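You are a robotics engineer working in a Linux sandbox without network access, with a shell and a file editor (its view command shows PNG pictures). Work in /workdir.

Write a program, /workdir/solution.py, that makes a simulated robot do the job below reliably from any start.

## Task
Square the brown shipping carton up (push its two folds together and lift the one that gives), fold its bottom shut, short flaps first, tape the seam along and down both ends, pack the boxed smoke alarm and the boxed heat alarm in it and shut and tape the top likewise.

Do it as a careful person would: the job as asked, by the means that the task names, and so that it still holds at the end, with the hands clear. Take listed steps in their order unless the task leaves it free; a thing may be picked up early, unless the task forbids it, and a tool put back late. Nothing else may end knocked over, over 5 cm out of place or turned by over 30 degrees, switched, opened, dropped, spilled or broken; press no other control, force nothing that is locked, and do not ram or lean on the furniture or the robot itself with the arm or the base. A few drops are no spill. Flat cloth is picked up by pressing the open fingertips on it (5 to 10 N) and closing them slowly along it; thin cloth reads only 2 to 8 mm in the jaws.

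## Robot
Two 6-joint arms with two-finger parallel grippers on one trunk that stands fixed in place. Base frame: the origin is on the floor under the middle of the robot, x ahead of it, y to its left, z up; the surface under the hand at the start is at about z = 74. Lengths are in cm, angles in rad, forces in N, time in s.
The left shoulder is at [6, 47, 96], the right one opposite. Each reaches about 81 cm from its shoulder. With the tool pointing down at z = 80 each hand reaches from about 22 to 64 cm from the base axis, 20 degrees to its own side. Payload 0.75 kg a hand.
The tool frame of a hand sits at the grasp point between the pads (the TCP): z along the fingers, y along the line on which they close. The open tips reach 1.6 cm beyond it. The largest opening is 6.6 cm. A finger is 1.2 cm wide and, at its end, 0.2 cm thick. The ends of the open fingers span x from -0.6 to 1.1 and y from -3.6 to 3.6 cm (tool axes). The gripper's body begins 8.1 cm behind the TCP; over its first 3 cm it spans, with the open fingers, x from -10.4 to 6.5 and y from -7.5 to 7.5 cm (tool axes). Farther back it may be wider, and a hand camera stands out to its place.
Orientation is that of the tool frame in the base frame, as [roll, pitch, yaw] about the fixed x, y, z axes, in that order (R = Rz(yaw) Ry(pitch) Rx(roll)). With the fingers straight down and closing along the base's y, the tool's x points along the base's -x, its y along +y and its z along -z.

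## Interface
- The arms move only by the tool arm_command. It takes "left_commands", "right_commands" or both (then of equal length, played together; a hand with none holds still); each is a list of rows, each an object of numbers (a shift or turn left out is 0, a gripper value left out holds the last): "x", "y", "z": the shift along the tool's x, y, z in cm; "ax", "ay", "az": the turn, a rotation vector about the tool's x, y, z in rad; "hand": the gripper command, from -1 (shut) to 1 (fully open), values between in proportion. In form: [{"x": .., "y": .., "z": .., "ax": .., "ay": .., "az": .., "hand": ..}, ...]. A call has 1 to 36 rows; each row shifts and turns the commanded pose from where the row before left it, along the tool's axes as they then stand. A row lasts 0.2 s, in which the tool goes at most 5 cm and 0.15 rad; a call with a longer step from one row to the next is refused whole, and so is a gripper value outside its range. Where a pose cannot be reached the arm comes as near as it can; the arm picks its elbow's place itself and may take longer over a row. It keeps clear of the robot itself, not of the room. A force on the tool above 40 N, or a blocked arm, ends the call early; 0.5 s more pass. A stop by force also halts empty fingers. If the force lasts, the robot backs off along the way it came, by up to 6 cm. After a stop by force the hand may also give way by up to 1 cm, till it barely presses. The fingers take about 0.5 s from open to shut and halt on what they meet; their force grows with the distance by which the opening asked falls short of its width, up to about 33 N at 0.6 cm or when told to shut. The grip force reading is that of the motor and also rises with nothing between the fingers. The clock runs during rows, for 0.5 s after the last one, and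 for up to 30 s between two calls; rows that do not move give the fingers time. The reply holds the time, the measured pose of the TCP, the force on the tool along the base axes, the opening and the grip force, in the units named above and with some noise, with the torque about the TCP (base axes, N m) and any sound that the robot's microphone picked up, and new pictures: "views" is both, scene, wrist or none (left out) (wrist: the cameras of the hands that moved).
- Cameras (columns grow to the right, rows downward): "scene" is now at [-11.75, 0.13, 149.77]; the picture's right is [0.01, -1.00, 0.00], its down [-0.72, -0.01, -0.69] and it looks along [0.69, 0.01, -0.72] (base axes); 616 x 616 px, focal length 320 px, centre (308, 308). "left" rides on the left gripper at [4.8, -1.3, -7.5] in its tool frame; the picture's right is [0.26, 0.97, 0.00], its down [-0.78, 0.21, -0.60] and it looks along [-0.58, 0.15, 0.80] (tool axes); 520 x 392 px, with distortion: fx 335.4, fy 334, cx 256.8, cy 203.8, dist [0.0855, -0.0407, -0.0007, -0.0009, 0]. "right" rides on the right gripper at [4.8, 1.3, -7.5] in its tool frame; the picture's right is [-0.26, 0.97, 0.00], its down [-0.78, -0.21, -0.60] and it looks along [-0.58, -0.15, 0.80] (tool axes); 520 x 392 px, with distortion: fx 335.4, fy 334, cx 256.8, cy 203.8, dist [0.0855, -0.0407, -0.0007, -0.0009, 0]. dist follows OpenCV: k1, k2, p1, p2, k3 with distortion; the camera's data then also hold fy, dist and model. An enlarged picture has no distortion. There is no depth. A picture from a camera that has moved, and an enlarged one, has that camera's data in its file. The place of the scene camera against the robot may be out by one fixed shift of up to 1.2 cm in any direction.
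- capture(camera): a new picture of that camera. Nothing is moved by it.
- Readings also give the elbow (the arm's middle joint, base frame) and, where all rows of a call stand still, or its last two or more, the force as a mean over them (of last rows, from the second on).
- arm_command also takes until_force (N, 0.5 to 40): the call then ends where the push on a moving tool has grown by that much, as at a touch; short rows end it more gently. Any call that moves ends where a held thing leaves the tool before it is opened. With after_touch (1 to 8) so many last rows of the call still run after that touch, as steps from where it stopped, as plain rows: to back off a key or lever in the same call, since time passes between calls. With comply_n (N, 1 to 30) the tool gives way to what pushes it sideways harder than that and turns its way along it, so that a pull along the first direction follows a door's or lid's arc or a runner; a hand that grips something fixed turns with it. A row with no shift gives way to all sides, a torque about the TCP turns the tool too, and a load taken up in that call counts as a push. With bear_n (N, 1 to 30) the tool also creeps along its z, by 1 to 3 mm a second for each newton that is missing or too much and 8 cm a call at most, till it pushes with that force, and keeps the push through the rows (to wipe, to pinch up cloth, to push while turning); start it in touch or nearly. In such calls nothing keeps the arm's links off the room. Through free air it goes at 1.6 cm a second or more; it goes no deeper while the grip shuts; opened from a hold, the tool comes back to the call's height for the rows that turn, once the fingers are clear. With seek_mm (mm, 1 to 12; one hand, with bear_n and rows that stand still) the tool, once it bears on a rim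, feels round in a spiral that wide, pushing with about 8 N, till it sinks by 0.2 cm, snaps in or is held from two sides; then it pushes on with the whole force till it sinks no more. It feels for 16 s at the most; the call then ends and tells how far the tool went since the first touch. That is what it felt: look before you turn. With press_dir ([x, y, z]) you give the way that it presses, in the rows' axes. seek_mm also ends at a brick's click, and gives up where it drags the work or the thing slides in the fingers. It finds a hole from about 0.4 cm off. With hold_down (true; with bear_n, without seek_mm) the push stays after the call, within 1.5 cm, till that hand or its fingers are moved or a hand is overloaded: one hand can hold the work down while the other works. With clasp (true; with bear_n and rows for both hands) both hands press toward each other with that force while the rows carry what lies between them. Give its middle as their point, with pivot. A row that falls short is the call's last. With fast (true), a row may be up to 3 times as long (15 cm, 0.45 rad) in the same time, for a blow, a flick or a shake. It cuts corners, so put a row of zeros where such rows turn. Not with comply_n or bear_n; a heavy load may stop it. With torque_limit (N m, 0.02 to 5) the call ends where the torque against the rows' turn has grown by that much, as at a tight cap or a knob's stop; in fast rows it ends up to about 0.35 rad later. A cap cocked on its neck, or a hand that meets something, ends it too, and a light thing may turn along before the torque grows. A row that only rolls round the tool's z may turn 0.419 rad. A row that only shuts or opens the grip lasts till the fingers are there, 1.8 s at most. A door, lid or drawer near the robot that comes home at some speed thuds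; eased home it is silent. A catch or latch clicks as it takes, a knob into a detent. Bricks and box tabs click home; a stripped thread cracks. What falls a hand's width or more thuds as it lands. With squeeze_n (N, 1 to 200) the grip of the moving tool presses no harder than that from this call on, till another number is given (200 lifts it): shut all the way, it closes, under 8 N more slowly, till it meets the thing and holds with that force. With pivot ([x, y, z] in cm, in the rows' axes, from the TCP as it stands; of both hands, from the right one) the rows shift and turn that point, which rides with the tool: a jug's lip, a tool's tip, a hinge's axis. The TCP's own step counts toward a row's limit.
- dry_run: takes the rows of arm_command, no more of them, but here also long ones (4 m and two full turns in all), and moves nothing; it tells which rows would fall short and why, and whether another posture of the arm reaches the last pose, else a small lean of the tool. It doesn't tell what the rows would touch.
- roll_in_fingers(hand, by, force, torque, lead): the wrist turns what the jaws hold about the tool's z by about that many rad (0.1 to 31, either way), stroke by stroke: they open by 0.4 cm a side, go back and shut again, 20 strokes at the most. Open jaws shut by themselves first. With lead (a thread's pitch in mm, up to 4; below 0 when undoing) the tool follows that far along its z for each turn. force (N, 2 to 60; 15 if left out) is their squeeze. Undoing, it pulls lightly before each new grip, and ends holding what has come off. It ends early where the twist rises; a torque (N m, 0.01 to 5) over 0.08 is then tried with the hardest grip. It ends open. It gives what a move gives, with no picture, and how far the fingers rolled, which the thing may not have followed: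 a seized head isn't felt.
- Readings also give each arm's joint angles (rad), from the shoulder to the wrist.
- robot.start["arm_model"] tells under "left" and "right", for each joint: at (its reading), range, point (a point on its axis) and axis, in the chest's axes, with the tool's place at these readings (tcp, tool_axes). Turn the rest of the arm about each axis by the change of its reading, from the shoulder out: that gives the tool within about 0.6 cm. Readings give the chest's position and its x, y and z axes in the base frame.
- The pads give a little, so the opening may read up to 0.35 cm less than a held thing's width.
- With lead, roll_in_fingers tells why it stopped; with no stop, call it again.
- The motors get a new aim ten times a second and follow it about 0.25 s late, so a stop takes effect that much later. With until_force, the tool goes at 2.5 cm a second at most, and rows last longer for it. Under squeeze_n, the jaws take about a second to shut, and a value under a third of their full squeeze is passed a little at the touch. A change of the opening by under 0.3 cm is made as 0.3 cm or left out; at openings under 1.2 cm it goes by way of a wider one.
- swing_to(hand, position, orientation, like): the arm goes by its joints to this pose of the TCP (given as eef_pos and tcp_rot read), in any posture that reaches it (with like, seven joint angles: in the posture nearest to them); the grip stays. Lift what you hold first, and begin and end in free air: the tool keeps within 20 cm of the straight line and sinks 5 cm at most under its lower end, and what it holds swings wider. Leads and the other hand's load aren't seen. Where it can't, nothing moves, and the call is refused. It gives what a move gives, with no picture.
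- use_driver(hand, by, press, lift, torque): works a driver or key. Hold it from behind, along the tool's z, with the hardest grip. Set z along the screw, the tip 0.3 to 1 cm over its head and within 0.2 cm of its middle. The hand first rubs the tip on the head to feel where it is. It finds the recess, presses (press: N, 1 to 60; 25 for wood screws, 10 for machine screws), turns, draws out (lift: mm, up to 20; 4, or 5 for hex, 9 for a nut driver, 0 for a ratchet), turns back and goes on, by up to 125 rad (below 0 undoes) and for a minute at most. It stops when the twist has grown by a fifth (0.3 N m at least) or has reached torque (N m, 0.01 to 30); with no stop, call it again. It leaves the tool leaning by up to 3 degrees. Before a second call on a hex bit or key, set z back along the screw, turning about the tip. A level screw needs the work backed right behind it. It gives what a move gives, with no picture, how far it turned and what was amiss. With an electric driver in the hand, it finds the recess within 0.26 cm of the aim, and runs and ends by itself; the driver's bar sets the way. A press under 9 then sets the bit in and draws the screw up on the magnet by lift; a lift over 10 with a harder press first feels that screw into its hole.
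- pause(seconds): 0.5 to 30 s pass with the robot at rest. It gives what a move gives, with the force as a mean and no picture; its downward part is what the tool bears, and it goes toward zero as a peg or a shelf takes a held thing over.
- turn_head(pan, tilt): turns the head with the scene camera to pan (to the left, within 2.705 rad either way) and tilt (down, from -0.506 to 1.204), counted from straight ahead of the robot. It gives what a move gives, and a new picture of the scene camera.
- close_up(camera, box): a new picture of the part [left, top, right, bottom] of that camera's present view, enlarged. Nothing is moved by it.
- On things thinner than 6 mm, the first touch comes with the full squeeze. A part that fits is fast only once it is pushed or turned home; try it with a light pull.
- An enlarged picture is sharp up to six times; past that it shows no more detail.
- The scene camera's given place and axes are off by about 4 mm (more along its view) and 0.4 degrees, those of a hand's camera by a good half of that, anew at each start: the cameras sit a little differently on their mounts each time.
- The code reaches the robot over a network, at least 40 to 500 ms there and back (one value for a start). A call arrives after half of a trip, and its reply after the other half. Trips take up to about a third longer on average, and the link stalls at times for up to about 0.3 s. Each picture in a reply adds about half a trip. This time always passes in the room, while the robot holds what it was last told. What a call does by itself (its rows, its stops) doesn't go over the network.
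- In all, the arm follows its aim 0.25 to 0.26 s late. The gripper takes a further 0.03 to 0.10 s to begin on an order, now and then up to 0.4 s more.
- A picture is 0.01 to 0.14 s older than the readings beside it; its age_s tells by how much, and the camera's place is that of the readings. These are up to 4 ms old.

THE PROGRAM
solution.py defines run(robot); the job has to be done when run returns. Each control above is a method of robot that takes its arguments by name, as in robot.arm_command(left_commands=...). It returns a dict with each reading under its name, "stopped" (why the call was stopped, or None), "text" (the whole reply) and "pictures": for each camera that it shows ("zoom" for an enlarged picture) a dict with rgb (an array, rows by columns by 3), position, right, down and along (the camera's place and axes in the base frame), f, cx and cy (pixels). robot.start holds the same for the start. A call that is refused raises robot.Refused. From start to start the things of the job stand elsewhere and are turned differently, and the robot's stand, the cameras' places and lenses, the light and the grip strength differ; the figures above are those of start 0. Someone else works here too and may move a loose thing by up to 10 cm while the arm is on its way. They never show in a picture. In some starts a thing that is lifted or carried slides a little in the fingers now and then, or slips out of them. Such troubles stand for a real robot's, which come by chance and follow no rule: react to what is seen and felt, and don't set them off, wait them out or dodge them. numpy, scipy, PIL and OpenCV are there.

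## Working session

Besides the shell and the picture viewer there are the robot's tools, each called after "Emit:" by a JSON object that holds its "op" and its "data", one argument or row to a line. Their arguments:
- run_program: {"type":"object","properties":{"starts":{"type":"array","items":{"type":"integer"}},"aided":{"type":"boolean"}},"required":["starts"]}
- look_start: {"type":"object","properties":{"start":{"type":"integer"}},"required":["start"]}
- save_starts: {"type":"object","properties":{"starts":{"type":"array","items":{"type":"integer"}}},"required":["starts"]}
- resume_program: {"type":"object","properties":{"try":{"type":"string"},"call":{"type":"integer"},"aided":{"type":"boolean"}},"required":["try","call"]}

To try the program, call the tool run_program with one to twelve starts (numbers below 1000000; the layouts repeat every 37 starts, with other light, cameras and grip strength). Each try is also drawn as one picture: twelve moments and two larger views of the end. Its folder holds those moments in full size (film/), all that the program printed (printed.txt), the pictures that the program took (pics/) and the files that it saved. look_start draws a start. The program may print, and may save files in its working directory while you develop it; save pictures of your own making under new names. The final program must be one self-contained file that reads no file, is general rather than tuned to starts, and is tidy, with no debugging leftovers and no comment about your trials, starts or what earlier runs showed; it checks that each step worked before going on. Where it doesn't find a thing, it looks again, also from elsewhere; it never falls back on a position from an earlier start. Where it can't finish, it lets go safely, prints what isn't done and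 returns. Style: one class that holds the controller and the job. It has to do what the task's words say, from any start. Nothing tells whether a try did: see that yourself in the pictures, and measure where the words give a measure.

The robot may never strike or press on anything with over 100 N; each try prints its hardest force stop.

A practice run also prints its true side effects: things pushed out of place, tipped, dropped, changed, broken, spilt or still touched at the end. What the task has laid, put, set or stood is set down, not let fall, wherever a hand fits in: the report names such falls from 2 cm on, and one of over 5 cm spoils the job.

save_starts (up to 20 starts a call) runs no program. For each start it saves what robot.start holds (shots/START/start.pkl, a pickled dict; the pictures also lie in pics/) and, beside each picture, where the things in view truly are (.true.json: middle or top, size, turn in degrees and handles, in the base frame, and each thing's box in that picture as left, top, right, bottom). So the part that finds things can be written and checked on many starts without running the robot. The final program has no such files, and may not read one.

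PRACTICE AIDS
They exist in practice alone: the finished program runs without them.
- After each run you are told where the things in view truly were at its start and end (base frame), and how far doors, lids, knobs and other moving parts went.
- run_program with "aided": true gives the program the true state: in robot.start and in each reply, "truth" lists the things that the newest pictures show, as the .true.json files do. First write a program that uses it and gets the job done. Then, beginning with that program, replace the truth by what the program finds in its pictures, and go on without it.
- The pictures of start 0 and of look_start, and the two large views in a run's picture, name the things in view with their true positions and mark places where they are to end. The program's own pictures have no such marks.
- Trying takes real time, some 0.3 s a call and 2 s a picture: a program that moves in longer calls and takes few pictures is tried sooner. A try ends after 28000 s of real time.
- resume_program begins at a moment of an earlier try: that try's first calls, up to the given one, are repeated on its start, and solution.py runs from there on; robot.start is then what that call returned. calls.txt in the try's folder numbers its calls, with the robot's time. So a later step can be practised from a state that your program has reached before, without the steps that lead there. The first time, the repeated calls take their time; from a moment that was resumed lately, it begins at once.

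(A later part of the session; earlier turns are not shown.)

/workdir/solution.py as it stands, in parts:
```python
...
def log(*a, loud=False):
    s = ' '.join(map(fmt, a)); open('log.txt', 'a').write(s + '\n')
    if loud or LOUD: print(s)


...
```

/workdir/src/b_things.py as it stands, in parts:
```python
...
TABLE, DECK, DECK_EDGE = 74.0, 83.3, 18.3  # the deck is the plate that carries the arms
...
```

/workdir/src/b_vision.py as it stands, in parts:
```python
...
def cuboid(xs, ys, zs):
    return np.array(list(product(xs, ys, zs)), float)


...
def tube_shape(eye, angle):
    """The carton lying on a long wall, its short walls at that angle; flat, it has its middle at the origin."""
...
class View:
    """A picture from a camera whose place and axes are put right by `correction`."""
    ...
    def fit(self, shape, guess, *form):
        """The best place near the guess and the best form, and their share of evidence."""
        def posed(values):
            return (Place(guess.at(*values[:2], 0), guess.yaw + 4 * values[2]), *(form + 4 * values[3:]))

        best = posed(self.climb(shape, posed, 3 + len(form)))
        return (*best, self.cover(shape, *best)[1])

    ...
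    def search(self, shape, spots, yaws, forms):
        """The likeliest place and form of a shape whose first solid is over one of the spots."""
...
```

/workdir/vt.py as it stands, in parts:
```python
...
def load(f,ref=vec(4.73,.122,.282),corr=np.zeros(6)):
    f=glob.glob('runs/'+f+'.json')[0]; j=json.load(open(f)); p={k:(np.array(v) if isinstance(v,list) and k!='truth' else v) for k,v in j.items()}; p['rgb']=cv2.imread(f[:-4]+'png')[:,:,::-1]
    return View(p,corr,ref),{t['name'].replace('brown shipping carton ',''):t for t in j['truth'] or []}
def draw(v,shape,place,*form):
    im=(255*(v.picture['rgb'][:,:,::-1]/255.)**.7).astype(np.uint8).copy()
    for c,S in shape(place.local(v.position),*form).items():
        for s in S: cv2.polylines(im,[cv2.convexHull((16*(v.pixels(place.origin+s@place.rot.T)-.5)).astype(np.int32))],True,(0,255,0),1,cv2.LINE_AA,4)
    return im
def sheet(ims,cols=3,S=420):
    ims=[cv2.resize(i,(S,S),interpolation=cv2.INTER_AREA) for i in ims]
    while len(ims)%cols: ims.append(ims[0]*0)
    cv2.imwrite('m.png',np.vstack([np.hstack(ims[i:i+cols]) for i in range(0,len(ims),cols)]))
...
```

```bash
cd /workdir; sed -n 330,806p src/e_job.py
```

```text
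        height, last, jaw = CLASPS[end]
        aloft = WORK.level(TABLE + 19.5 if first != last else height + 3)
        way = [(start, first), (start.raised(3), first)]
        way += [(aloft, pitch) for pitch in np.linspace(first, last, 1 + abs(last - first) // 5)]
        self.clasp("carton", clasping, way + [(WORK.level(height + rise), last) for rise in (1, -0.3)], 12)
        self.carton = WORK

    def stand_up(self):
        """Stands the lying tube on end, its bottom flaps up."""
        tube, angle = self.find_tube()
        self.tumble(Place(tube.at(0, WIDTH / 2 * (1 - cos(angle)), FLANK), tube.yaw), -90, "bottom")

    def turn_over(self):
        self.slide(WORK, "bottom")
        self.tumble(self.carton.raised(-8.7), 90, "top")

    def centre(self, end):
        """Sees to it that the open carton stands at the work place."""
        height, pitch, _ = CLASPS[end]
        for _ in range(3):
            self.find_carton(end, is_open=True)
            if self.carton.distance(WORK) < 3 and abs(self.carton.yaw) < 9:
                return
            self.tumble(self.carton.level(height), pitch, end)
        raise Trouble("the carton could not be put in place")

    @staticmethod
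    def at_corners(place, gap=0.0, push=0.0):
        """Each hand's open fingertips either side of one of two opposite corners."""
        twist, aims = 24, {}
        for hand, side in SIDE.items():
            middle = side * vec(FLANK + gap - OPEN / 2 * cos(twist), END + gap - OPEN / 2 * sin(twist), 0)
            aims[hand] = Aim.touching(place.at(*middle) - 2.2 * UP, place.rot @ rz(-twist) @ leaning(hand, 26),
                                      UPPER_CORNER, OPEN, -push * place.rot @ unit(middle * vec(0.5, 1, 0)))
        return aims

    def slide(self, goal, end):
        """Slides and turns the carton on the table."""
        goal = goal.level(HINGES[end])
        for leeway in (1, 1, 1.3, 1.6, 2, 2):
            self.find_carton(end)
            start = self.carton
            if start.distance(goal) < 1.5 * leeway and abs(start.yaw - goal.yaw) < 4.5 * leeway:
                return
            self.travel(**self.at_corners(start.raised(4), 2))
            self.move(2.0, **self.at_corners(start, 1.5))
            self.confirm("carton")
            shares = np.linspace(0, 1, 2 + int(abs(goal.yaw - start.yaw) / 5))
            self.move(1.0, **self.at_corners(start))
            self.move_both([self.at_corners(start.toward(goal, share), 0, 3) for share in shares], 1.2)
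            self.note("slide moved", *[goal.local(self.tool_point(hand, UPPER_CORNER)) for hand in SIDE])
            self.move_both([self.at_corners(goal), self.at_corners(goal, 1.5)], 1.0)
            self.carton = goal
            self.move(**self.at_corners(self.carton.raised(4), 2))
            self.go_home(*SIDE)
        raise Trouble("the carton could not be turned on the table")

    # ------------------------------------------------------------------------ folding

    @staticmethod
    def on_flap(hinge, angle, radius, off=0.0):
        """Distance from the carton's middle and height of a point on a flap's outer face."""
        off += BOARD / 2
        return hinge - radius * sin(angle) + off * cos(angle), radius * cos(angle) + off * sin(angle)

    def fold_short_flaps(self, limit):
        """Creases both and leaves the open right jaws on them, a finger on each; gives their way out."""
        carton, lane, hinge = self.carton, 4.5, LENGTH / 2 + BOARD / 2

        def right(angle, radius, tip, lean, push=0.0, off=0.0):
            along, height = self.on_flap(hinge, angle, radius, off)
            return Aim.touching(carton.at(lane, -along, height), carton.rot @ rx(lean) @ DOWN, tip, OPEN,
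                                carton.rot @ vec(0, push * cos(angle), -push * sin(angle)))

        def by_tip(angle, push=0.0, off=0.0):
            return right(angle, 6.5, vec(0, -3.4, 1.6), np.interp(angle, [0, 100], [42, 20]), push, off + 0.1)

        def by_rim(angle, push=0.0):
            return right(angle, FLAP, vec(0, -4.55, -1.0), np.interp(angle, [50, 95], [40, 22]), push)

        def pair(angle, off=0.0):
            push = 0 if off else np.interp(angle, [0, 15], [0, 3])
            left = self.on_flap(hinge, angle, np.interp(angle, [0, 90], [6.3, 4.8]), off + 0.7 * cos(angle) ** 2)
            return {"left": Aim.touching(carton.at(lane, *left), carton.rot @ leaning("left", 45), vec(0.4, 0, 1.6), 0,
                                         carton.rot @ vec(0, -push * cos(angle), -push * sin(angle))),
                    "right": by_tip(angle, push, off)}

        self.travel(**{hand: aim.shifted(8 * UP) for hand, aim in pair(0, 4).items()})
        self.move(**pair(0, 4))
        self.settle(*SIDE)
        self.confirm("carton")
        self.move_both([pair(angle) for angle in np.linspace(0, 95, 16)], 1.5)
        self.note("short")
        self.move(1.5, right=[by_tip(angle) for angle in (80, 65, 50)] + [by_tip(50, off=3), by_rim(50).shifted(2 * UP)])
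        self.settle("right")
        self.note("released")
        self.move(1.0, right=[by_rim(angle, np.interp(angle, [50, 90, 97], [0, 2.5, 5])) for angle in np.linspace(50, limit, 7)])
        self.move(left=[Aim.touching(carton.at(*point), carton.rot @ leaning("left", 45), TIP)
                        for point in ((lane, 11, 4), (lane, 16, 12))])
        self.note("wedge", carton.local(self.tool_point("right", vec(0, 3.4, 1.6))))
        return [by_rim(limit).shifted(carton.rot @ vec(0, *shift)) for shift in ((0, 1.5), (0, 4), (-5, 13))]

    def on_long_flap(self, hand, angle, radius, along, off):
        """A point on the near flap for the left hand, or on the far one for the right, toward the hand's end."""
        across, height = self.on_flap(FLANK - BOARD / 2, angle, radius, off)
        return self.carton.at(-SIDE[hand] * across, SIDE[hand] * along, BOARD + height)

    def pinching(self, hand, grasp, angle, jaw=0.0, back=0.0):
        """A grasp of a long flap is given by how far along the seam it is, and by the hand's lean and roll."""
        along, lean, roll = grasp
        rot = self.carton.rot @ leaning(hand, lean, roll, SIDE[hand] * angle)
        return Aim(self.on_long_flap(hand, angle, 7.3, along, -BOARD / 2) - back * rot[:, 2], rot, jaw)

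    def crease(self, grasp, angles, *hands):
        """Takes long flaps between the pads at the first angle and bends them through the others."""
        def at(*args):
            return {hand: self.pinching(hand, grasp, *args) for hand in hands}

        self.travel(**{hand: aim.shifted(5 * UP) for hand, aim in at(angles[0], 6, 7).items()})
        self.move(**at(angles[0], 6, 5))
        self.settle(*hands)
        if len(hands) == 2:
            self.confirm("carton")
        self.move(1.5, **at(angles[0], 6))
        self.play({hand: [aim] * 3 for hand, aim in at(angles[0]).items()})
        self.note("pinched", [self.opening(hand) for hand in hands])
        if not all(0.12 < self.opening(hand) < 0.6 for hand in hands):
            raise Trouble("a long flap was missed")
        self.move_both([at(angle) for angle in angles], 1.2)

    def spread_long_flaps(self):
        """Bends them outward, so that they stand in the way of neither a box nor the short flaps."""
        grasp = 7, 30, 0
        self.centre("top")
        self.crease(grasp, (0, -7, -15, -22, -15, -9), *SIDE)
        self.play({hand: [self.pinching(hand, grasp, -9, 3)] * 3 for hand in SIDE})
        self.move(2.0, **{hand: self.pinching(hand, grasp, -9, 3, 6) for hand in SIDE})
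        self.go_home(*SIDE)
        self.note("spread")

    def fold_long_flap(self, hand, withdrawal=None):
        """Folds the hand's flap and leaves the hand on it.

        A flap that is merely pushed takes the light carton along. So it is bent between the pads,
        and then pressed down by the outer finger while the inner one stands before its rim.
        """
        carton, side = self.carton, SIDE[hand]
        grasp = 10.3, 64, 90 - 90 * side

        def pressing(angle, forward_lean, jaw, push):
            rot = carton.rot @ leaning(hand, *grasp[1:], side * forward_lean)
            return Aim.touching(self.on_long_flap(hand, angle, 6.1, 9.1, 0), rot,
                                TIP + side * vec(0.6, -jaw / 2, 0), jaw, -push * UP)

        self.crease(grasp, range(-5, 61, 5), hand)
        self.note("long creased")
        self.move(1.0, **{hand: [pressing(61, 56, 1.3, 2), pressing(63, 40, 2.4, 3), pressing(66, 20, 3.8, 4),
                                 pressing(74, 0, 4.4, 4)]})
        self.note("long", carton.local(self.tool_point(hand, TIP)))
        if withdrawal:
            self.move(1.5, right=withdrawal)
        self.move(0.7, **{hand: [pressing(82, -6, 4.4, 6), pressing(90, -10, 4.4, 8)]})
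        self.move(0.4, **{hand: [pressing(90, -10, jaw, 8) for jaw in (3.4, 2.4, 1.3)]})
        self.note("long shut", carton.local(self.tool_point(hand, TIP)))
        if self.miss(hand)[2] > 1.2:
            raise Trouble("a long flap did not go down")

    def fold_shut(self, end):
        """Leaves the long flaps ajar, as they spring back, with the short ones under them."""
        self.centre(end)
        self.fold_long_flap("left", self.fold_short_flaps(102 if end == "bottom" else 97))
        self.fold_long_flap("right")
        self.lift(12, *SIDE)
        self.go_home(*SIDE)
        bend = self.find_carton(end)
        self.note("folded", bend)
        if bend < 30:
            raise Trouble("the flaps did not stay folded")

    # ------------------------------------------------------------------------ taping

    @staticmethod
    def gun_aim(place, height=0.0, jaw=0.0, weight=GUN_WEIGHT):
        """The right hand on the handle of the gun, which is that high over the place."""
        return Aim.touching(place.at(*GUN_MIDDLE) + height * UP, place.rot @ GUN_GRASP.rot,
                            (GUN_MIDDLE - GUN_GRASP.pos) @ GUN_GRASP.rot, jaw, weight * UP)

    def within_reach(self, gun):
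        """The gun turned about its handle by as little as keeps the forearm's joint off its limit."""
        handle = gun.at(*GUN_GRASP.pos)
        for twist in (0, 6, 12, 18, -6, -12, -18):
            place = Place(handle + rz(twist) @ (gun.origin - handle), gun.yaw + twist)
            if joint_margin("right", [self.gun_aim(place, height) for height in (0, 7, 30)]) > 0.12:
                return place
        return None

    @staticmethod
    def on_butt(place, side, yaw, angle, pitch, height=0.0, jaw=0.0):
        """The right hand on the end of the handle, which is raised about the gun's tip by that angle."""
        spot = place.at(GUN_TIP - GUN_SPAN * cos(angle), side * GUN_GRASP.pos[1],
                        GUN_MIDDLE[2] * cos(angle) + GUN_SPAN * sin(angle) + height)
        return Aim(spot, place.rot @ ry(pitch) @ rz(yaw) @ DOWN, jaw, np.r_[GUN_WEIGHT * sin(angle) * UP, 0, 0, 0])

    def relay_gun(self, gun, side):
        """Lifts the gun so that it hangs, turns it, and lays it down in its place; side is -1 if it is upside down."""
        def taking(yaw, pitch, twist):
            return partial(self.on_butt, gun, side, yaw + twist, pitch=pitch)

        def laying(yaw, twist, angle, height=0.0, jaw=0.0):
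            home = Place(self.gun_home.origin, self.gun_home.yaw + twist)
            return self.on_butt(home, 1, yaw + 90 - 90 * side, angle, np.interp(angle, [0, 90], [15, -30]), height, jaw)

        def lay_down():
            self.travel(right=laying(yaw, home_twist, 90, 7))
            self.move(1.0, right=laying(yaw, home_twist, 90, 1.5))
            self.touch_down("right")
            self.move(1.5, right=[laying(yaw, home_twist, angle) for angle in range(85, -1, -5)])
            self.release("right", 5.5)
            self.move(2.0, right=laying(yaw, home_twist, 0, 20, 5.5))
            self.go_home("right")

        def ease(option):
            yaw, pitch, twist, home_twist = option
            margins = (joint_margin("right", [taking(yaw, pitch, twist)(0, height=height) for height in (0, 18, 36)]),
                       joint_margin("right", [laying(yaw, home_twist, angle) for angle in (0, 30, 60, 90)]))
            return min(*margins, 0.3) - (abs(pitch) / 3 + abs(twist) + abs(home_twist)) / 200

        yaw, pitch, twist, home_twist = max(product((0, 180), (0, -20, 20), (0, -12, 12), (0, -15, 15)), key=ease)
        self.note("relay", yaw, pitch, twist, home_twist, ease((yaw, pitch, twist, home_twist)), loud=True)
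        at = taking(yaw, pitch, twist)
        self.astray.add("tape gun")
        self.travel(right=at(0, height=20, jaw=5.5))
        self.move(right=at(0, height=7, jaw=5.5))
        self.settle("right")
        self.confirm("tape gun")
        self.move(1.0, right=at(0, jaw=5.5))
        self.settle("right")
        self.grip("right", HANDLE, lay_down)
        self.move(1.5, right=at(0, height=34))
        self.note("hanging")
        lay_down()

    def ready_gun(self):
        """Sees to it that the gun lies the right way up and can be taken; gives its place."""
        for _ in range(3):
            flipped = self.find_fallen("tape gun")
            gun = flipped or self.find_gun()
            if not flipped and self.within_reach(gun):
                return gun
            self.relay_gun(gun, -1 if flipped else 1)
        raise Trouble("the tape gun lies so that it cannot be taken")

    def take_gun(self, gun):
        place = self.within_reach(gun)
        self.astray.add("tape gun")
        hover, grasp = (self.gun_aim(place, height, 5.5, 0) for height in (7, 0))
        self.travel(right=hover.shifted(14 * UP))
        self.move(right=hover)
        self.settle("right")
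        self.confirm("tape gun")
        self.move(1.0, right=grasp)
        self.settle("right")
        self.grip("right", HANDLE, self.return_gun)
        self.gun_grasp = GUN_GRASP
        self.move(1.0, right=self.gun_aim(place, 6))
        self.move(right=self.gun_aim(place, 30))

    def return_gun(self):
        place = self.within_reach(self.gun_home)
        self.travel(right=self.gun_aim(place, 30))
        self.move(right=self.gun_aim(place, 3))
        self.settle("right")
        self.move(0.5, right=self.gun_aim(place, 0.6 + self.gun_grasp.pos[2] - GUN_GRASP.pos[2]))
        self.touch_down("right")
        self.release("right", 5.5)
        self.move(2.0, right=self.aim["right"].shifted(20 * UP))
        self.go_home("right")
        self.astray.remove("tape gun")

    @property
    def roller(self):
        return (GUN_ROLLER - self.gun_grasp.pos) @ self.gun_grasp.rot

    def rolling(self, along, height, tilt, force=(0, 0), frame=None):
        """The gun upright, tilted forward by `tilt`, its roller at that point of the seam's plane."""
        frame = frame or self.carton
        gun = frame.rot @ rx(-tilt) @ -np.eye(3)[::-1]
        push = frame.rot @ vec(0, *force)
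        give = GUN_GIVE * (push @ gun[:, 1]) * gun[:, 1]
        aim = Aim.touching(frame.at(0, along, height) + give, gun @ self.gun_grasp.rot, self.roller, 0, push)
        weight = np.r_[GUN_WEIGHT * UP, np.cross(gun @ (GUN_MIDDLE - self.gun_grasp.pos), GUN_WEIGHT * UP) / 100]
        return aim._replace(wrench=aim.wrench + weight)

    def measure_gun(self):
        """Holds the gun upright and edge on to the camera, and sees how it sits in the fingers."""
        self.gun_grasp = GUN_GRASP._replace(rot=ry(-GUN_SAG) @ GUN_GRASP.rot)
        self.travel(right=self.rolling(0, 0, 0, frame=Place(vec(38, -40, TABLE + 14), 51)))
        view = self.look(self.aim["right"].pos - 4 * UP, 21)
        self.gun_grasp, share = view.fit_grasp(gun_shape, self.measured("right"), self.gun_grasp)
        self.note("gun held", self.gun_grasp.pos, np.degrees(rotvec(self.gun_grasp.rot @ GUN_GRASP.rot.T)), share)
        sag = np.degrees(np.linalg.norm(rotvec(self.gun_grasp.rot @ GUN_GRASP.rot.T)))
        if share < 0.25 or sag > 13 or np.linalg.norm(self.gun_grasp.pos - GUN_GRASP.pos) > 1.6:
            raise Trouble("the tape gun has slid in the fingers")

    def roll(self, *legs, speed=0.8, limit=2.8):
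        """Rolls through the legs; gives how far the roller ends from the last one (along, height)."""
        self.move(speed, right=[self.rolling(*leg) for leg in legs])
        aim = self.aim["right"]
        miss = (self.tool_point("right", self.roller) - aim.pos - aim.rot @ self.roller) @ self.carton.rot
        self.note("roll", np.round(legs[-1][:3], 1), miss)
        if np.linalg.norm(miss) > limit:
            raise Trouble("the roller left its track")
        return miss[1:]

    def hold_from_side(self):
        def aim(x, y, z, push=0):
            return Aim.touching(self.carton.at(x, y, z), self.carton.rot @ rz(120) @ leaning("right", 40),
                                LOWER_CORNER, 0, -push * UP)

        self.lift(3, "left")
        self.move(left=self.aim["left"].shifted(self.carton.rot @ vec(0, 8, 6)))
        self.travel(left=aim(7, 9, 9))
        self.move(1.5, left=[aim(6, 4, 3), aim(6, 4, 0.6), aim(6, 4, 0.6, 12)])

    def roll_up(self):
        """Sticks the tape low on the first end wall and rolls up over its edge; gives the roller's place there."""
        wall, press = -END - ROLLER, (8, 0)
        start = self.rolling(wall - 3, 3, 0)
        self.travel(right=start.shifted(vec(-3, -10, 0)))
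        self.move(2.0, right=[start, self.rolling(wall - 2, TAIL, -5)])
        self.settle("right", limit=4)
        self.heard.clear()
        wall += self.roll((wall, TAIL, -5), (wall, TAIL, -5, press))[0]
        wall += self.roll((wall, TAIL, -5, press), (wall, -1.5, -5, press))[0]
        for height in np.arange(0, 3.7, 0.4):
            if self.roll((wall, height, -5, press), limit=7)[0] > 2:
                break
        if self.heard[-2:] != ["rip", "rip"]:
            raise Trouble("the tape did not stick to the first end wall")
        self.heard.clear()
        top = ROLLER + 1.5 * BOARD
        top += self.roll((wall + 3.2, height, -5), (wall + 3.2, top, -5, (0, -8)))[1]
        return wall + END + ROLLER, top

    def roll_over(self, edge, top):
        """Rolls on until the roller has dropped over the far edge; gives the aims for the wall and for the top.

        An arm that sticks drops less than usual, and has to be aimed the lower from there on.
        """
        levels = [0.0]
        for beyond in (-1.5, *np.arange(-0.7, 3, 0.5)):
            ahead, above = self.roll((edge + beyond, top, np.interp(beyond, [-1.5, -0.7], [50, 56]), (0, -8)), limit=4.5)
            if above < -1.1 or levels[-1] - 0.2 < above < max(levels) - 0.7:
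                self.note("far edge")
                return edge + beyond + ahead - 0.75, top - 0.8 * (above + 1.5)
            levels.append(above)
        raise Trouble("the roller did not get to the end of the seam")

    def roll_down(self, wall, top):
        """Rolls down the far wall, and tilts the gun back until its blade cuts."""
        press = -8, 0
        wall += self.roll((wall, top - 1.6, 62, (-4, -3)), (wall, top - 2.5, 65, press))[0]
        if "snap" in self.heard:
            raise Trouble("the tape broke")
        self.heard.clear()
        for low in top - ROLLER - 1.5 * BOARD + TAIL - vec(0, 0.8, 1.6):
            miss = self.roll((wall, low, 65, press))
            if "rip" in self.heard:
                break
        else:
            raise Trouble("the tape did not stick to the far end wall")
        wall, low = vec(wall, low) + miss * vec(1, -1)
        self.heard.clear()
        for tilt in (56, *range(48, 20, -4)):
            self.roll((wall, low, tilt, (-5, 0)), limit=4)
            if "snap" in self.heard:
                break
        self.roll((wall + 1, low, tilt), (wall + 3, low, tilt), (wall + 3, 6, 30), speed=1.5)

    def lay_tape(self):
        self.measure_gun()
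        middle, top = self.roll_up()
        top += self.roll((middle - 3, top, -5, (1, -8)))[1]
        self.note("on top")
        self.hold_from_side()
        top += self.roll((middle + 5, top, 17, (1, -8)), (middle + 9, top, 35, (1, -8)))[1]
        self.roll_down(*self.roll_over(middle + END, top))

    def hold_shut(self):
        """Presses both long flaps down with the open left fingertips, near the end of the seam."""
        def aim(height, push=0.0):
            return Aim.touching(self.carton.at(0, 7.5, 0.6 + height), self.carton.rot @ leaning("left", 35),
                                LOWER_CORNER, OPEN, -push * UP)

        self.travel(left=aim(12))
        self.move(left=aim(7.5))
        self.confirm("carton")
        self.move(1.2, left=[aim(5), aim(2.5, 5), aim(0, 9), aim(0, 12)])
        self.note("held shut", self.carton.local(self.tool_point("left", LOWER_CORNER)))

    def tape(self, end):
        if end not in self.taped:
            self.slide(TAPING, end)
            self.hold_shut()
            gun = self.ready_gun()
            self.find_carton(end)
            self.take_gun(gun)
            self.lay_tape()
            self.taped.add(end)
            self.lift(5, "left")
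            self.go_home("left")
            self.move(right=self.rolling(0, 8, 30))
            self.return_gun()
        if not self.shows_tape(end):
            self.taped.remove(end)
            raise Trouble("the tape has a gap")
        self.tidy_gun()

    def tidy_gun(self):
        """Makes sure that the gun lies as it did at first."""
        for tries_left in (2, 1, 0):
            gun = self.ready_gun()
            if gun.distance(self.gun_home) < 3.5 and abs(wrap(gun.yaw - self.gun_home.yaw)) < 22:
                return
            if tries_left:
                self.take_gun(gun)
                self.return_gun()
        raise Trouble("the tape gun is not back in its place")

    def shows_tape(self, end):
        """Whether tape, more orange than the board beside it, shows all along the seam and down the near end wall."""
        def orange(lanes, y, z):
            return np.median(view.sample(view.tint, np.array([self.carton.at(x, y, z) for x in lanes])) @ vec(0, 1, 1))

        self.find_carton(end)
        view = self.look(self.carton.origin, 18)
        strip = [(y, 1.5 * BOARD) for y in np.arange(-11, 11.1, 0.5)] + [(END, z) for z in np.arange(-1, -5.1, -0.5)]
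        contrast = [orange((-1, 0, 1), *spot) - orange((-7, -6, -5, 5, 6, 7), *spot) for spot in strip]
        self.note("taped", sliding_window_view(contrast, 4).max(axis=1).min())
        return sliding_window_view(contrast, 4).max(axis=1).min() > 0.17

    # ------------------------------------------------------------------------ the job

    def get_ready(self):
        for hand in SIDE:
            self.swing(hand, self.reading(hand).shifted(UP))
        self.go_home(*SIDE)
        self.calibrate()
        self.gun_home = self.find_gun()

    def steps(self):
        return [("getting ready", self.get_ready),
                ("setting the boxes aside", lambda: self.persist(self.park_boxes, tries=6)),
                ("squaring the carton up", lambda: self.persist(self.square_up, tries=8)),
                ("standing the carton bottom up", lambda: self.persist(self.stand_up)),
                ("folding the bottom shut", lambda: self.persist(self.fold_shut, "bottom")),
                ("taping the bottom", lambda: self.persist(self.tape, "bottom", tries=5)),
                ("turning the carton over", lambda: self.persist(self.turn_over)),
                ("packing the alarms", self.pack),
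                ("folding the top shut", lambda: self.persist(self.fold_shut, "top")),
                ("taping the top", lambda: self.persist(self.tape, "top", tries=5))]

    def run(self):
        steps = self.steps()
        for index, (_, step) in enumerate(steps):
            try:
                step()
            except (Trouble, self.robot.Refused) as trouble:
                print(f"Not done, because {trouble}: " + ", ".join(name for name, _ in steps[index:]) + ".")
                with suppress(Trouble, self.robot.Refused):
                    self.clear_hands()
                return


def run(robot):
    CartonPacker(robot).run()
```

```bash
cd /workdir; cat v9.py | head -60; cat runs/129_start75/pics/112_zoom.json | head -c 600; echo; sed -n 1,216p src/a_head.py
```

```text
exec(open('vt.py').read().split("if __name__")[0])
def loadg(f):
    f=glob.glob('runs/'+f+'.json')[0]; j=json.load(open(f)); p={k:(np.array(v) if isinstance(v,list) and k not in('truth','tool') else v) for k,v in j.items()}; p['rgb']=cv2.imread(f[:-4]+'png')[:,:,::-1]
    return View(p,p['corr'],p['tint']),{t['name'].replace('brown shipping carton ',''):t for t in j['truth'] or []},j
ims=[]
for i in range(4):
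    v,T,j=loadg('078*/g*show%d'%i); pose=Aim(*map(np.array,j['tool']))
    g,share=v.fit_grasp(gun_shape,pose,GUN_GRASP._replace(rot=ry(-GUN_SAG)@GUN_GRASP.rot))
    F=Frame.held(pose,g); t=T['red tape gun']
    print(g.pos,np.degrees(rotvec(g.rot@GUN_GRASP.rot.T)),share,'centre err',F.origin+F.rot@GUN_MIDDLE-t['centre'],'tilt',np.degrees(np.arccos(F.rot[2,2])),t['tilt'],'roller',g.rot.T@(GUN_ROLLER-g.pos))
    ims.append(draw(v,gun_shape,F))
sheet(ims,4,420)
{"position": [-13.78, -0.01, 147.44], "right": [-0.0002, -1.0, 0.0], "down": [-0.8904, 0.0002, -0.4552], "along": [0.4552, -0.0001, -0.8904], "f": 840.0, "cx": 246.4, "cy": 434.3, "age_s": 0.025}
"""Erects a flat shipping carton, tapes its bottom, packs two boxed alarms and tapes its top.

Lengths are in cm, forces in N and angles in degrees, except for joint angles (rad).
A carton's frame has y along the seam, z up, and its origin in the middle of the
opening that faces up, level with the hinges of the short flaps.
"""
import re
from contextlib import suppress
from functools import partial
from itertools import cycle, product, takewhile
from typing import NamedTuple, Optional

import cv2
import numpy as np
from numpy.lib.stride_tricks import sliding_window_view
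from scipy.optimize import least_squares, minimize
from scipy.spatial.transform import Rotation

SIDE = {"left": 1, "right": -1}
OTHER = {"left": "right", "right": "left"}
UP = np.array([0.0, 0.0, 1.0])
DOWN = np.diag([-1.0, 1.0, -1.0])  # fingers down, closing along y


class Trouble(Exception):
    """A step of the job did not work."""


def vec(*values):
    return np.array(values, float)


def unit(v):
    return v / np.linalg.norm(v)


def turn(rotvec):
    return Rotation.from_rotvec(rotvec).as_matrix()


def rotvec(rot):
    return Rotation.from_matrix(rot).as_rotvec()


def rx(angle):
    return turn([np.radians(angle), 0, 0])


def ry(angle):
    return turn([0, np.radians(angle), 0])


def rz(angle):
    return turn([0, 0, np.radians(angle)])


def sin(angle):
    return np.sin(np.radians(angle))


def cos(angle):
    return np.cos(np.radians(angle))


def wrap(angle, period=360):
    return (angle + period / 2) % period - period / 2


class Place(NamedTuple):
    """An upright frame."""
    origin: np.ndarray
    yaw: float

    @property
    def rot(self):
        return rz(self.yaw)

    def at(self, x, y, z):
        return self.origin + self.rot @ vec(x, y, z)

    def local(self, point):
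        return (point - self.origin) @ self.rot

    def raised(self, height):
        return Place(self.origin + height * UP, self.yaw)

    def level(self, z):
        return self.raised(z - self.origin[2])

    def toward(self, other, share):
        return Place(self.origin + share * (other.origin - self.origin),
                     self.yaw + share * (other.yaw - self.yaw))

    def distance(self, other):
        return np.linalg.norm((other.origin - self.origin)[:2])


class Frame(NamedTuple):
    """The frame of a thing that need not be upright."""
    origin: np.ndarray
    rot: np.ndarray

    @classmethod
    def held(cls, pose, grasp):
        """From the pose of the tool, and from its pose in the thing's frame."""
        rot = pose.rot @ grasp.rot.T
        return cls(pose.pos - rot @ grasp.pos, rot)

    def local(self, point):
        return (point - self.origin) @ self.rot


# ---------------------------------------------------------------------------- the arms

SHOULDER = {"left": vec(6, 47, 96), "right": vec(6, -47, 96)}
JOINT_SIGN = {"left": vec(-1, 1, 1, -1, 1, -1), "right": np.ones(6)}
JOINT_LOW = vec(-3.054, -1.815, 0.035, -3.054, 0.1, -3.054)  # the wrist bends one way only
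JOINT_HIGH = vec(3.054, 1.221, 3.106, 3.054, 2.199, 3.054)
UPPER_ARM, FOREARM, HAND = vec(5.96, 0, 30), 30.0, 19.98
STIFFNESS = vec(74, 270, 280, 74, 160, 11)  # N m / rad
FRICTION = vec(2.8, 0.6, 7.1, 3.8, 4.5, 2.6) / 1000  # rad by which a moving joint trails
SHOULDER_FRICTION = 0.029  # more of it, per metre that the hand reaches out
SAG = 9.2  # weight of the hand that the controller does not make up for
OPEN = 6.6


def forward(hand, q):
    """TCP position, tool axes and Jacobian (m, rad) at the joint angles q."""
    upper = turn([0, 0, q[0]]) @ turn([0, q[1], 0])
    lower = upper @ turn([0, q[2], 0])
    rolled = lower @ turn([0, 0, q[3]])
    rot = rolled @ turn([0, q[4], 0]) @ turn([0, 0, q[5]])
    elbow = SHOULDER[hand] + upper @ UPPER_ARM
    wrist = elbow + FOREARM * lower[:, 2]
    tcp = wrist + HAND * rot[:, 2]
    axes = np.array([UP, upper[:, 1], upper[:, 1], lower[:, 2], rolled[:, 1], rot[:, 2]])
    pivots = np.array([SHOULDER[hand]] * 2 + [elbow] + [wrist] * 3)
    return tcp, rot, np.vstack([np.cross(axes, tcp - pivots).T / 100, axes.T])


def inverse(hand, pos, rot):
    """Joint angles for a pose; out of reach, the arm is stretched toward it."""
    wrist = pos - HAND * rot[:, 2] - SHOULDER[hand]
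    upper, offset = np.linalg.norm(UPPER_ARM), np.arctan2(UPPER_ARM[0], UPPER_ARM[2])
    bend = np.arccos(np.clip((wrist @ wrist - upper ** 2 - FOREARM ** 2) / (2 * upper * FOREARM), -1, 1))
    waist = np.arctan2(wrist[1], wrist[0])
    shoulder = (np.arctan2(np.hypot(*wrist[:2]), wrist[2]) - offset
                - np.arctan2(FOREARM * np.sin(bend), upper + FOREARM * np.cos(bend)))
    rest = (turn([0, 0, waist]) @ turn([0, shoulder + bend + offset, 0])).T @ rot
    return vec(waist, shoulder, bend + offset, np.arctan2(rest[1, 2], rest[0, 2]),
               np.arccos(np.clip(rest[2, 2], -1, 1)), np.arctan2(rest[2, 1], -rest[2, 0]))


class Aim(NamedTuple):
    """A pose of the TCP, the opening, and the force and torque (N m) to exert there."""
    pos: np.ndarray
    rot: np.ndarray
    jaw: Optional[float] = None
    wrench: np.ndarray = np.zeros(6)

    @classmethod
    def touching(cls, point, rot, tip, jaw=None, force=(0, 0, 0)):
        """Puts the tool's point `tip` at `point` and pushes there with `force`."""
        lever = rot @ tip
        return cls(point - lever, rot, jaw, np.r_[force, np.cross(lever, force) / 100])

    def shifted(self, shift):
        return self._replace(pos=self.pos + shift)

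    def slack(self):
        return self._replace(wrench=np.zeros(6))

    def toward(self, other, share):
        return Aim(self.pos + share * (other.pos - self.pos),
                   self.rot @ turn(share * rotvec(self.rot.T @ other.rot)), other.jaw,
                   self.wrench + share * (other.wrench - self.wrench))

    def steps_to(self, other, shift, angle):
        """How many rows it takes to the other aim, with the push changing gently, too."""
        return max(1, int(np.ceil(max(np.linalg.norm(other.pos - self.pos) / shift,
                                      np.linalg.norm(rotvec(self.rot.T @ other.rot)) / angle,
                                      np.linalg.norm((other.wrench - self.wrench)[:3]) / 4))))


def offset_pose(hand, pose, offset):
    """Where the tool is if the joints stand that far from those of the pose."""
    return Aim(*forward(hand, inverse(hand, pose.pos, pose.rot) + offset)[:2])


def joint_margin(hand, aims):
    """How far (rad) the arm keeps from its limits and from being stretched along these aims."""
    q = np.array([inverse(hand, aim.pos, aim.rot) for aim in aims])
    if len(q) > 1 and np.abs(np.diff(q, axis=0)).max() > np.pi:
        return -1.0
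    return min((q - JOINT_LOW).min(), (JOINT_HIGH - q).min(), q[:, 2].min() - 0.3)


def hand_outline(jaw):
    """Points on the outside of the gripper, in its tool frame."""
    points = []
    for share in np.linspace(0, 1, 5):
        half, thick, z = 0.6 + 2.3 * share, 0.2 + 2.5 * share, 1.6 - 6.2 * share
        points += [(x * half, y * (jaw / 2 + t), z) for x in (-1, 1) for y in (-1, 1) for t in (0, thick)]
    for xs, ys, zs in (((-2, 2), (-7.5, -4, 0, 4, 7.5), (-7.3, -9.8)), ((2, 6.3), (-2.5, 2.5), (-6.8, -9)),
                       ((-11.5, -8, -4), (-2.7, 2.7), (-9.7, -13.8)), ((-4, 3), (-3.5, 3.5), (-16, -23))):
        points += [(x, y, z) for x in xs for y in ys for z in zs]
    return np.array(points, float)


def leaning(hand, lean, roll=0, forward_lean=0):
    """Tool axes that lean toward the hand's own side; at roll 0 they close along x, camera below."""
    side = SIDE[hand]
    return ry(forward_lean) @ rx(-side * lean) @ rz(-side * (90 + roll)) @ DOWN


HOME = {hand: Aim(vec(30, side * 40, 112), leaning(hand, 20, -60)) for hand, side in SIDE.items()}
```

View /workdir/runs/129_start75/pics/112_zoom.png

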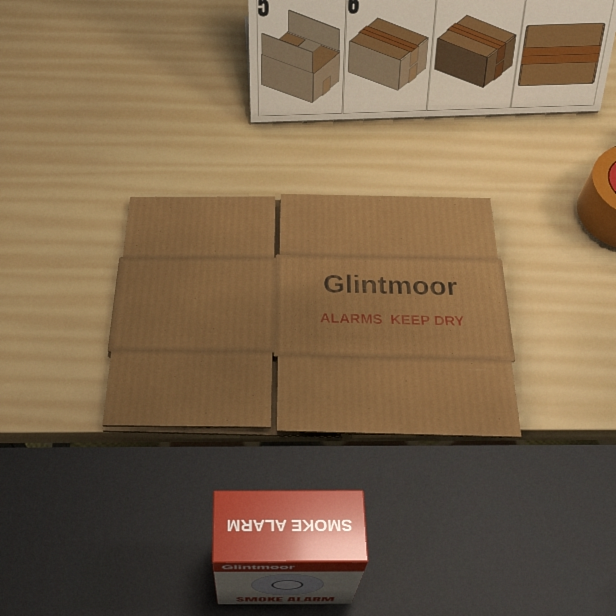

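```bash
cd /workdir; cat vt.py | head -40; cat > v26.py <<'E'
exec(open('v9.py').read().split('ims=[]')[0])
def lp(run,n):
    f=glob.glob('runs/%s/pics/%03d_*.json'%(run,n))[0]; j=json.load(open(f)); p={k:(np.array(v) if isinstance(v,list) else v) for k,v in j.items()}; p['rgb']=cv2.imread(f[:-4]+'png')[:,:,::-1]; return p
j=json.load(open(sorted(glob.glob('runs/130_start75/g*carton.json'))[0])); print(j['corr'],j['tint'])
corr,tint=np.array(j['corr']),np.array(j['tint'])
ims=[]
for n in (112,127,145,147,162,184,209,220,365):
    v=View(lp('129_start75',n),corr,tint)
    g=v.search(tube_shape,cuboid(range(24, 60, 4), range(-44, 24, 4), [TABLE]),range(-45,46,15),[[2],[25]])
    r=v.fit(tube_shape,*g); print(n,r)
    ims.append(draw(v,lambda e:tube_shape(e,r[1]),r[0]))
sheet(ims,3,400)
E
python3 v26.py
```

```text
# offline vision test on old snapshots
import json,glob,sys,time
exec(''.join(open(f).read() for f in sorted(glob.glob('src/[ab]_*.py'))))
np.set_printoptions(precision=2,suppress=True,linewidth=170)
exec(open('src/z_dev.py').read().split('def true_carton')[1].join(['def true_carton','']).split('def run')[0])
def load(f,ref=vec(4.73,.122,.282),corr=np.zeros(6)):
    f=glob.glob('runs/'+f+'.json')[0]; j=json.load(open(f)); p={k:(np.array(v) if isinstance(v,list) and k!='truth' else v) for k,v in j.items()}; p['rgb']=cv2.imread(f[:-4]+'png')[:,:,::-1]
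    return View(p,corr,ref),{t['name'].replace('brown shipping carton ',''):t for t in j['truth'] or []}
def draw(v,shape,place,*form):
    im=(255*(v.picture['rgb'][:,:,::-1]/255.)**.7).astype(np.uint8).copy()
    for c,S in shape(place.local(v.position),*form).items():
        for s in S: cv2.polylines(im,[cv2.convexHull((16*(v.pixels(place.origin+s@place.rot.T)-.5)).astype(np.int32))],True,(0,255,0),1,cv2.LINE_AA,4)
    return im
def sheet(ims,cols=3,S=420):
    ims=[cv2.resize(i,(S,S),interpolation=cv2.INTER_AREA) for i in ims]
    while len(ims)%cols: ims.append(ims[0]*0)
    cv2.imwrite('m.png',np.vstack([np.hstack(ims[i:i+cols]) for i in range(0,len(ims),cols)]))
if __name__=='__main__':
    ims=[]
    def rep(n,v,shape,g,*form):
        t=time.time(); r=v.fit(shape,Place(g.origin+vec(1.5,-2,0),g.yaw+6),*form); print(n,r[0].origin-g.origin,round(r[0].yaw-g.yaw,1),np.array(r[1:]),'%.2fs'%(time.time()-t)); ims.append(draw(v,shape,*r[:-1]))
    for f in('057*/g051_flat','057*/g067_flat'):
        v,T=load(f); t=T['inside']; p=Place(vec(*t['top'][:2],TABLE),t['yaw']+90); rep(f,v,flat_shape,Place(p.at(5.7,-8.5,0),p.yaw))
    for f in('057*/g090_tube','057*/g102_tube'):
        v,T=load(f); t=T['inside']; p=Place(vec(*t['top'][:2],TABLE),t['yaw']+90); a=T['left wall']['now'] if 'left wall' in T else 180-T['back wall']['now']; print(a); rep(f,v,tube_shape,Place(p.at(5.7,12,0),p.yaw),a+7)
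    for f,e,sh,y in(('060*/g115_bottom_open','bottom',0,0),('060*/g153_bottom_shut','bottom',1,0),('060*/g160_bottom_shut','bottom',1,50),('062*/g386_end','top',1,50),('062*/g289_top_open','top',0,0)):
        v,T=load(f); p=true_carton(T,Place(vec(38,-8,90),y)); rep(f,v,carton_shape(HINGES[e],sh),Place(np.r_[p.origin[:2],HINGES[e]],p.yaw))
    v,T=load('060*/g169_gun'); t=T['red tape gun']; rep('gun',v,gun_shape,Place(vec(*t['centre'][:2],TABLE),t['yaw']))
    for f in glob.glob('runs/061*/g*box.json'):
        v,T=load(f[5:-5])
        if v.picture['f']>400:
            n=min(BOXES,key=lambda n:np.linalg.norm(v.pixels(np.array(T['boxed '+n]['centre']))-308)); t=T['boxed '+n]; rep(n,v,box_shape(BOXES[n]),Place(vec(*t['centre'][:2],t['foot_top_z'][0]),t['yaw']))
    sheet(ims,4,320)
[0.779897743034555, -0.2785781131858538, -0.25204897079331995, 0.002839396132613543, 0.005413786982866549, 0.0019077843947460996] [5.21835470199585, 0.1624903678894043, 0.30555057525634766]
112 (Place(origin=array([37.97, -6.24, 74.  ]), yaw=np.float64(-1.0026773558535382)), np.float64(4.6021946233013615), 0.9401891004257616)
127 (Place(origin=array([38.42, -6.35, 74.  ]), yaw=np.float64(-1.5472579661831207)), np.float64(3.162907106126993), 0.9535338679666968)
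145 (Place(origin=array([37.93, -6.3 , 74.  ]), yaw=np.float64(-1.0028773882251798)), np.float64(4.699163340897266), 0.9433684632305248)
147 (Place(origin=array([37.98, -6.24, 74.  ]), yaw=np.float64(-1.3231866763720392)), np.float64(4.640976283013453), 0.9404567154351091)
162 (Place(origin=array([38.48, -6.36, 74.  ]), yaw=np.float64(-1.6729723563810255)), np.float64(3.0764410691048583), 0.9543409897210382)
184 (Place(origin=array([37.97, -5.85, 74.  ]), yaw=np.float64(-0.14481133262947676)), np.float64(4.474298943592743), 0.9458537295887395)
209 (Place(origin=array([37.97, -5.87, 74.  ]), yaw=np.float64(-0.12904850675101712)), np.float64(4.4780335593288045), 0.9457706640002058)
220 (Place(origin=array([38.  , -5.84, 74.  ]), yaw=np.float64(0.20032297748633768)), np.float64(4.31926813494672), 0.9445359205929512)
365 (Place(origin=array([38.04, -5.92, 74.  ]), yaw=np.float64(-0.06251110431561407)), np.float64(4.121229193327558), 0.9514285705856251)
```

```bash
cd /workdir; cat > st2.py <<'E'
import glob,re
for f in sorted(glob.glob('runs/12[3-9]*/log.txt')+glob.glob('runs/13*/log.txt')):
    L=open(f).read().split('\n'); out=[]
    for i,l in enumerate(L):
        if ' swung ' in l:
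            b=[x for x in L[:i] if 'seen carton' in x][-1]; a=[x for x in L[i:] if 'seen carton' in x][:2]
            g=lambda x:(re.search(r'\) (\S+) (\S+)',x).group(2), (re.search(r'wall (\S+)',x) or [0,'?'])[1])
            out.append([g(b)]+[g(x) for x in a])
    if out: print(f[5:-8],out)
E
python3 st2.py
```

```text
123_start37 [[('-4.33', '-'), ('8.79', '12'), ('84.42', '86')]]
123_start39 [[('1.35', '-'), ('11.29', '12'), ('86.62', '87')]]
123_start45 [[('-1.96', '-'), ('7.59', '12'), ('85.94', '86')]]
123_start49 [[('0.66', '-'), ('10.92', '12'), ('85.46', '87')]]
123_start50 [[('-1.63', '-'), ('9.23', '12'), ('85.60', '88')]]
123_start51 [[('-2.75', '-'), ('10.41', '12'), ('85.18', '86')]]
123_start52 [[('1.38', '-'), ('10.81', '12'), ('87.66', '88')]]
123_start53 [[('-1.58', '-'), ('10.03', '12'), ('85.17', '85')]]
123_start54 [[('-1.61', '-'), ('8.81', '12'), ('84.63', '87')]]
123_start55 [[('-1.86', '-'), ('7.21', '10'), ('23.45', '74')]]
123_start56 [[('-2.92', '-'), ('9.56', '12'), ('86.79', '87')]]
123_start57 [[('-3.67', '-'), ('10.54', '12'), ('85.77', '86')]]
126_start55 [[('-0.34', '-'), ('6.34', '9'), ('43.79', '-')]]
128_start55 [[('-0.83', '-'), ('7.67', '10'), ('85.52', '87')]]
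128_start58 [[('1.85', '-'), ('13.33', '13'), ('88.73', '89')]]
128_start59 [[('-0.54', '-'), ('7.61', '12'), ('82.37', '85')]]
128_start60 [[('-3.73', '-'), ('7.92', '12'), ('86.37', '87')]]
128_start61 [[('-1.66', '-'), ('9.51', '13'), ('83.69', '88')]]
128_start62 [[('-0.73', '-'), ('-5.74', '2'), ('-1.20', '-')], [('-3.55', '-'), ('7.56', '13'), ('84.37', '85')]]
128_start63 [[('-1.34', '-'), ('10.41', '12'), ('83.53', '85')]]
128_start64 [[('-9.05', '-'), ('8.48', '12'), ('83.55', '86')]]
128_start65 [[('-4.09', '-'), ('10.71', '12'), ('87.01', '88')]]
128_start66 [[('-1.54', '-'), ('10.31', '13'), ('84.92', '86')]]
128_start67 [[('0.60', '-'), ('12.48', '13'), ('87.64', '88')]]
128_start68 [[('-1.38', '-'), ('7.72', '12'), ('83.85', '86')]]
130_start75 [[('2.73', '-'), ('12.81', '13'), ('87.21', '88')]]
```

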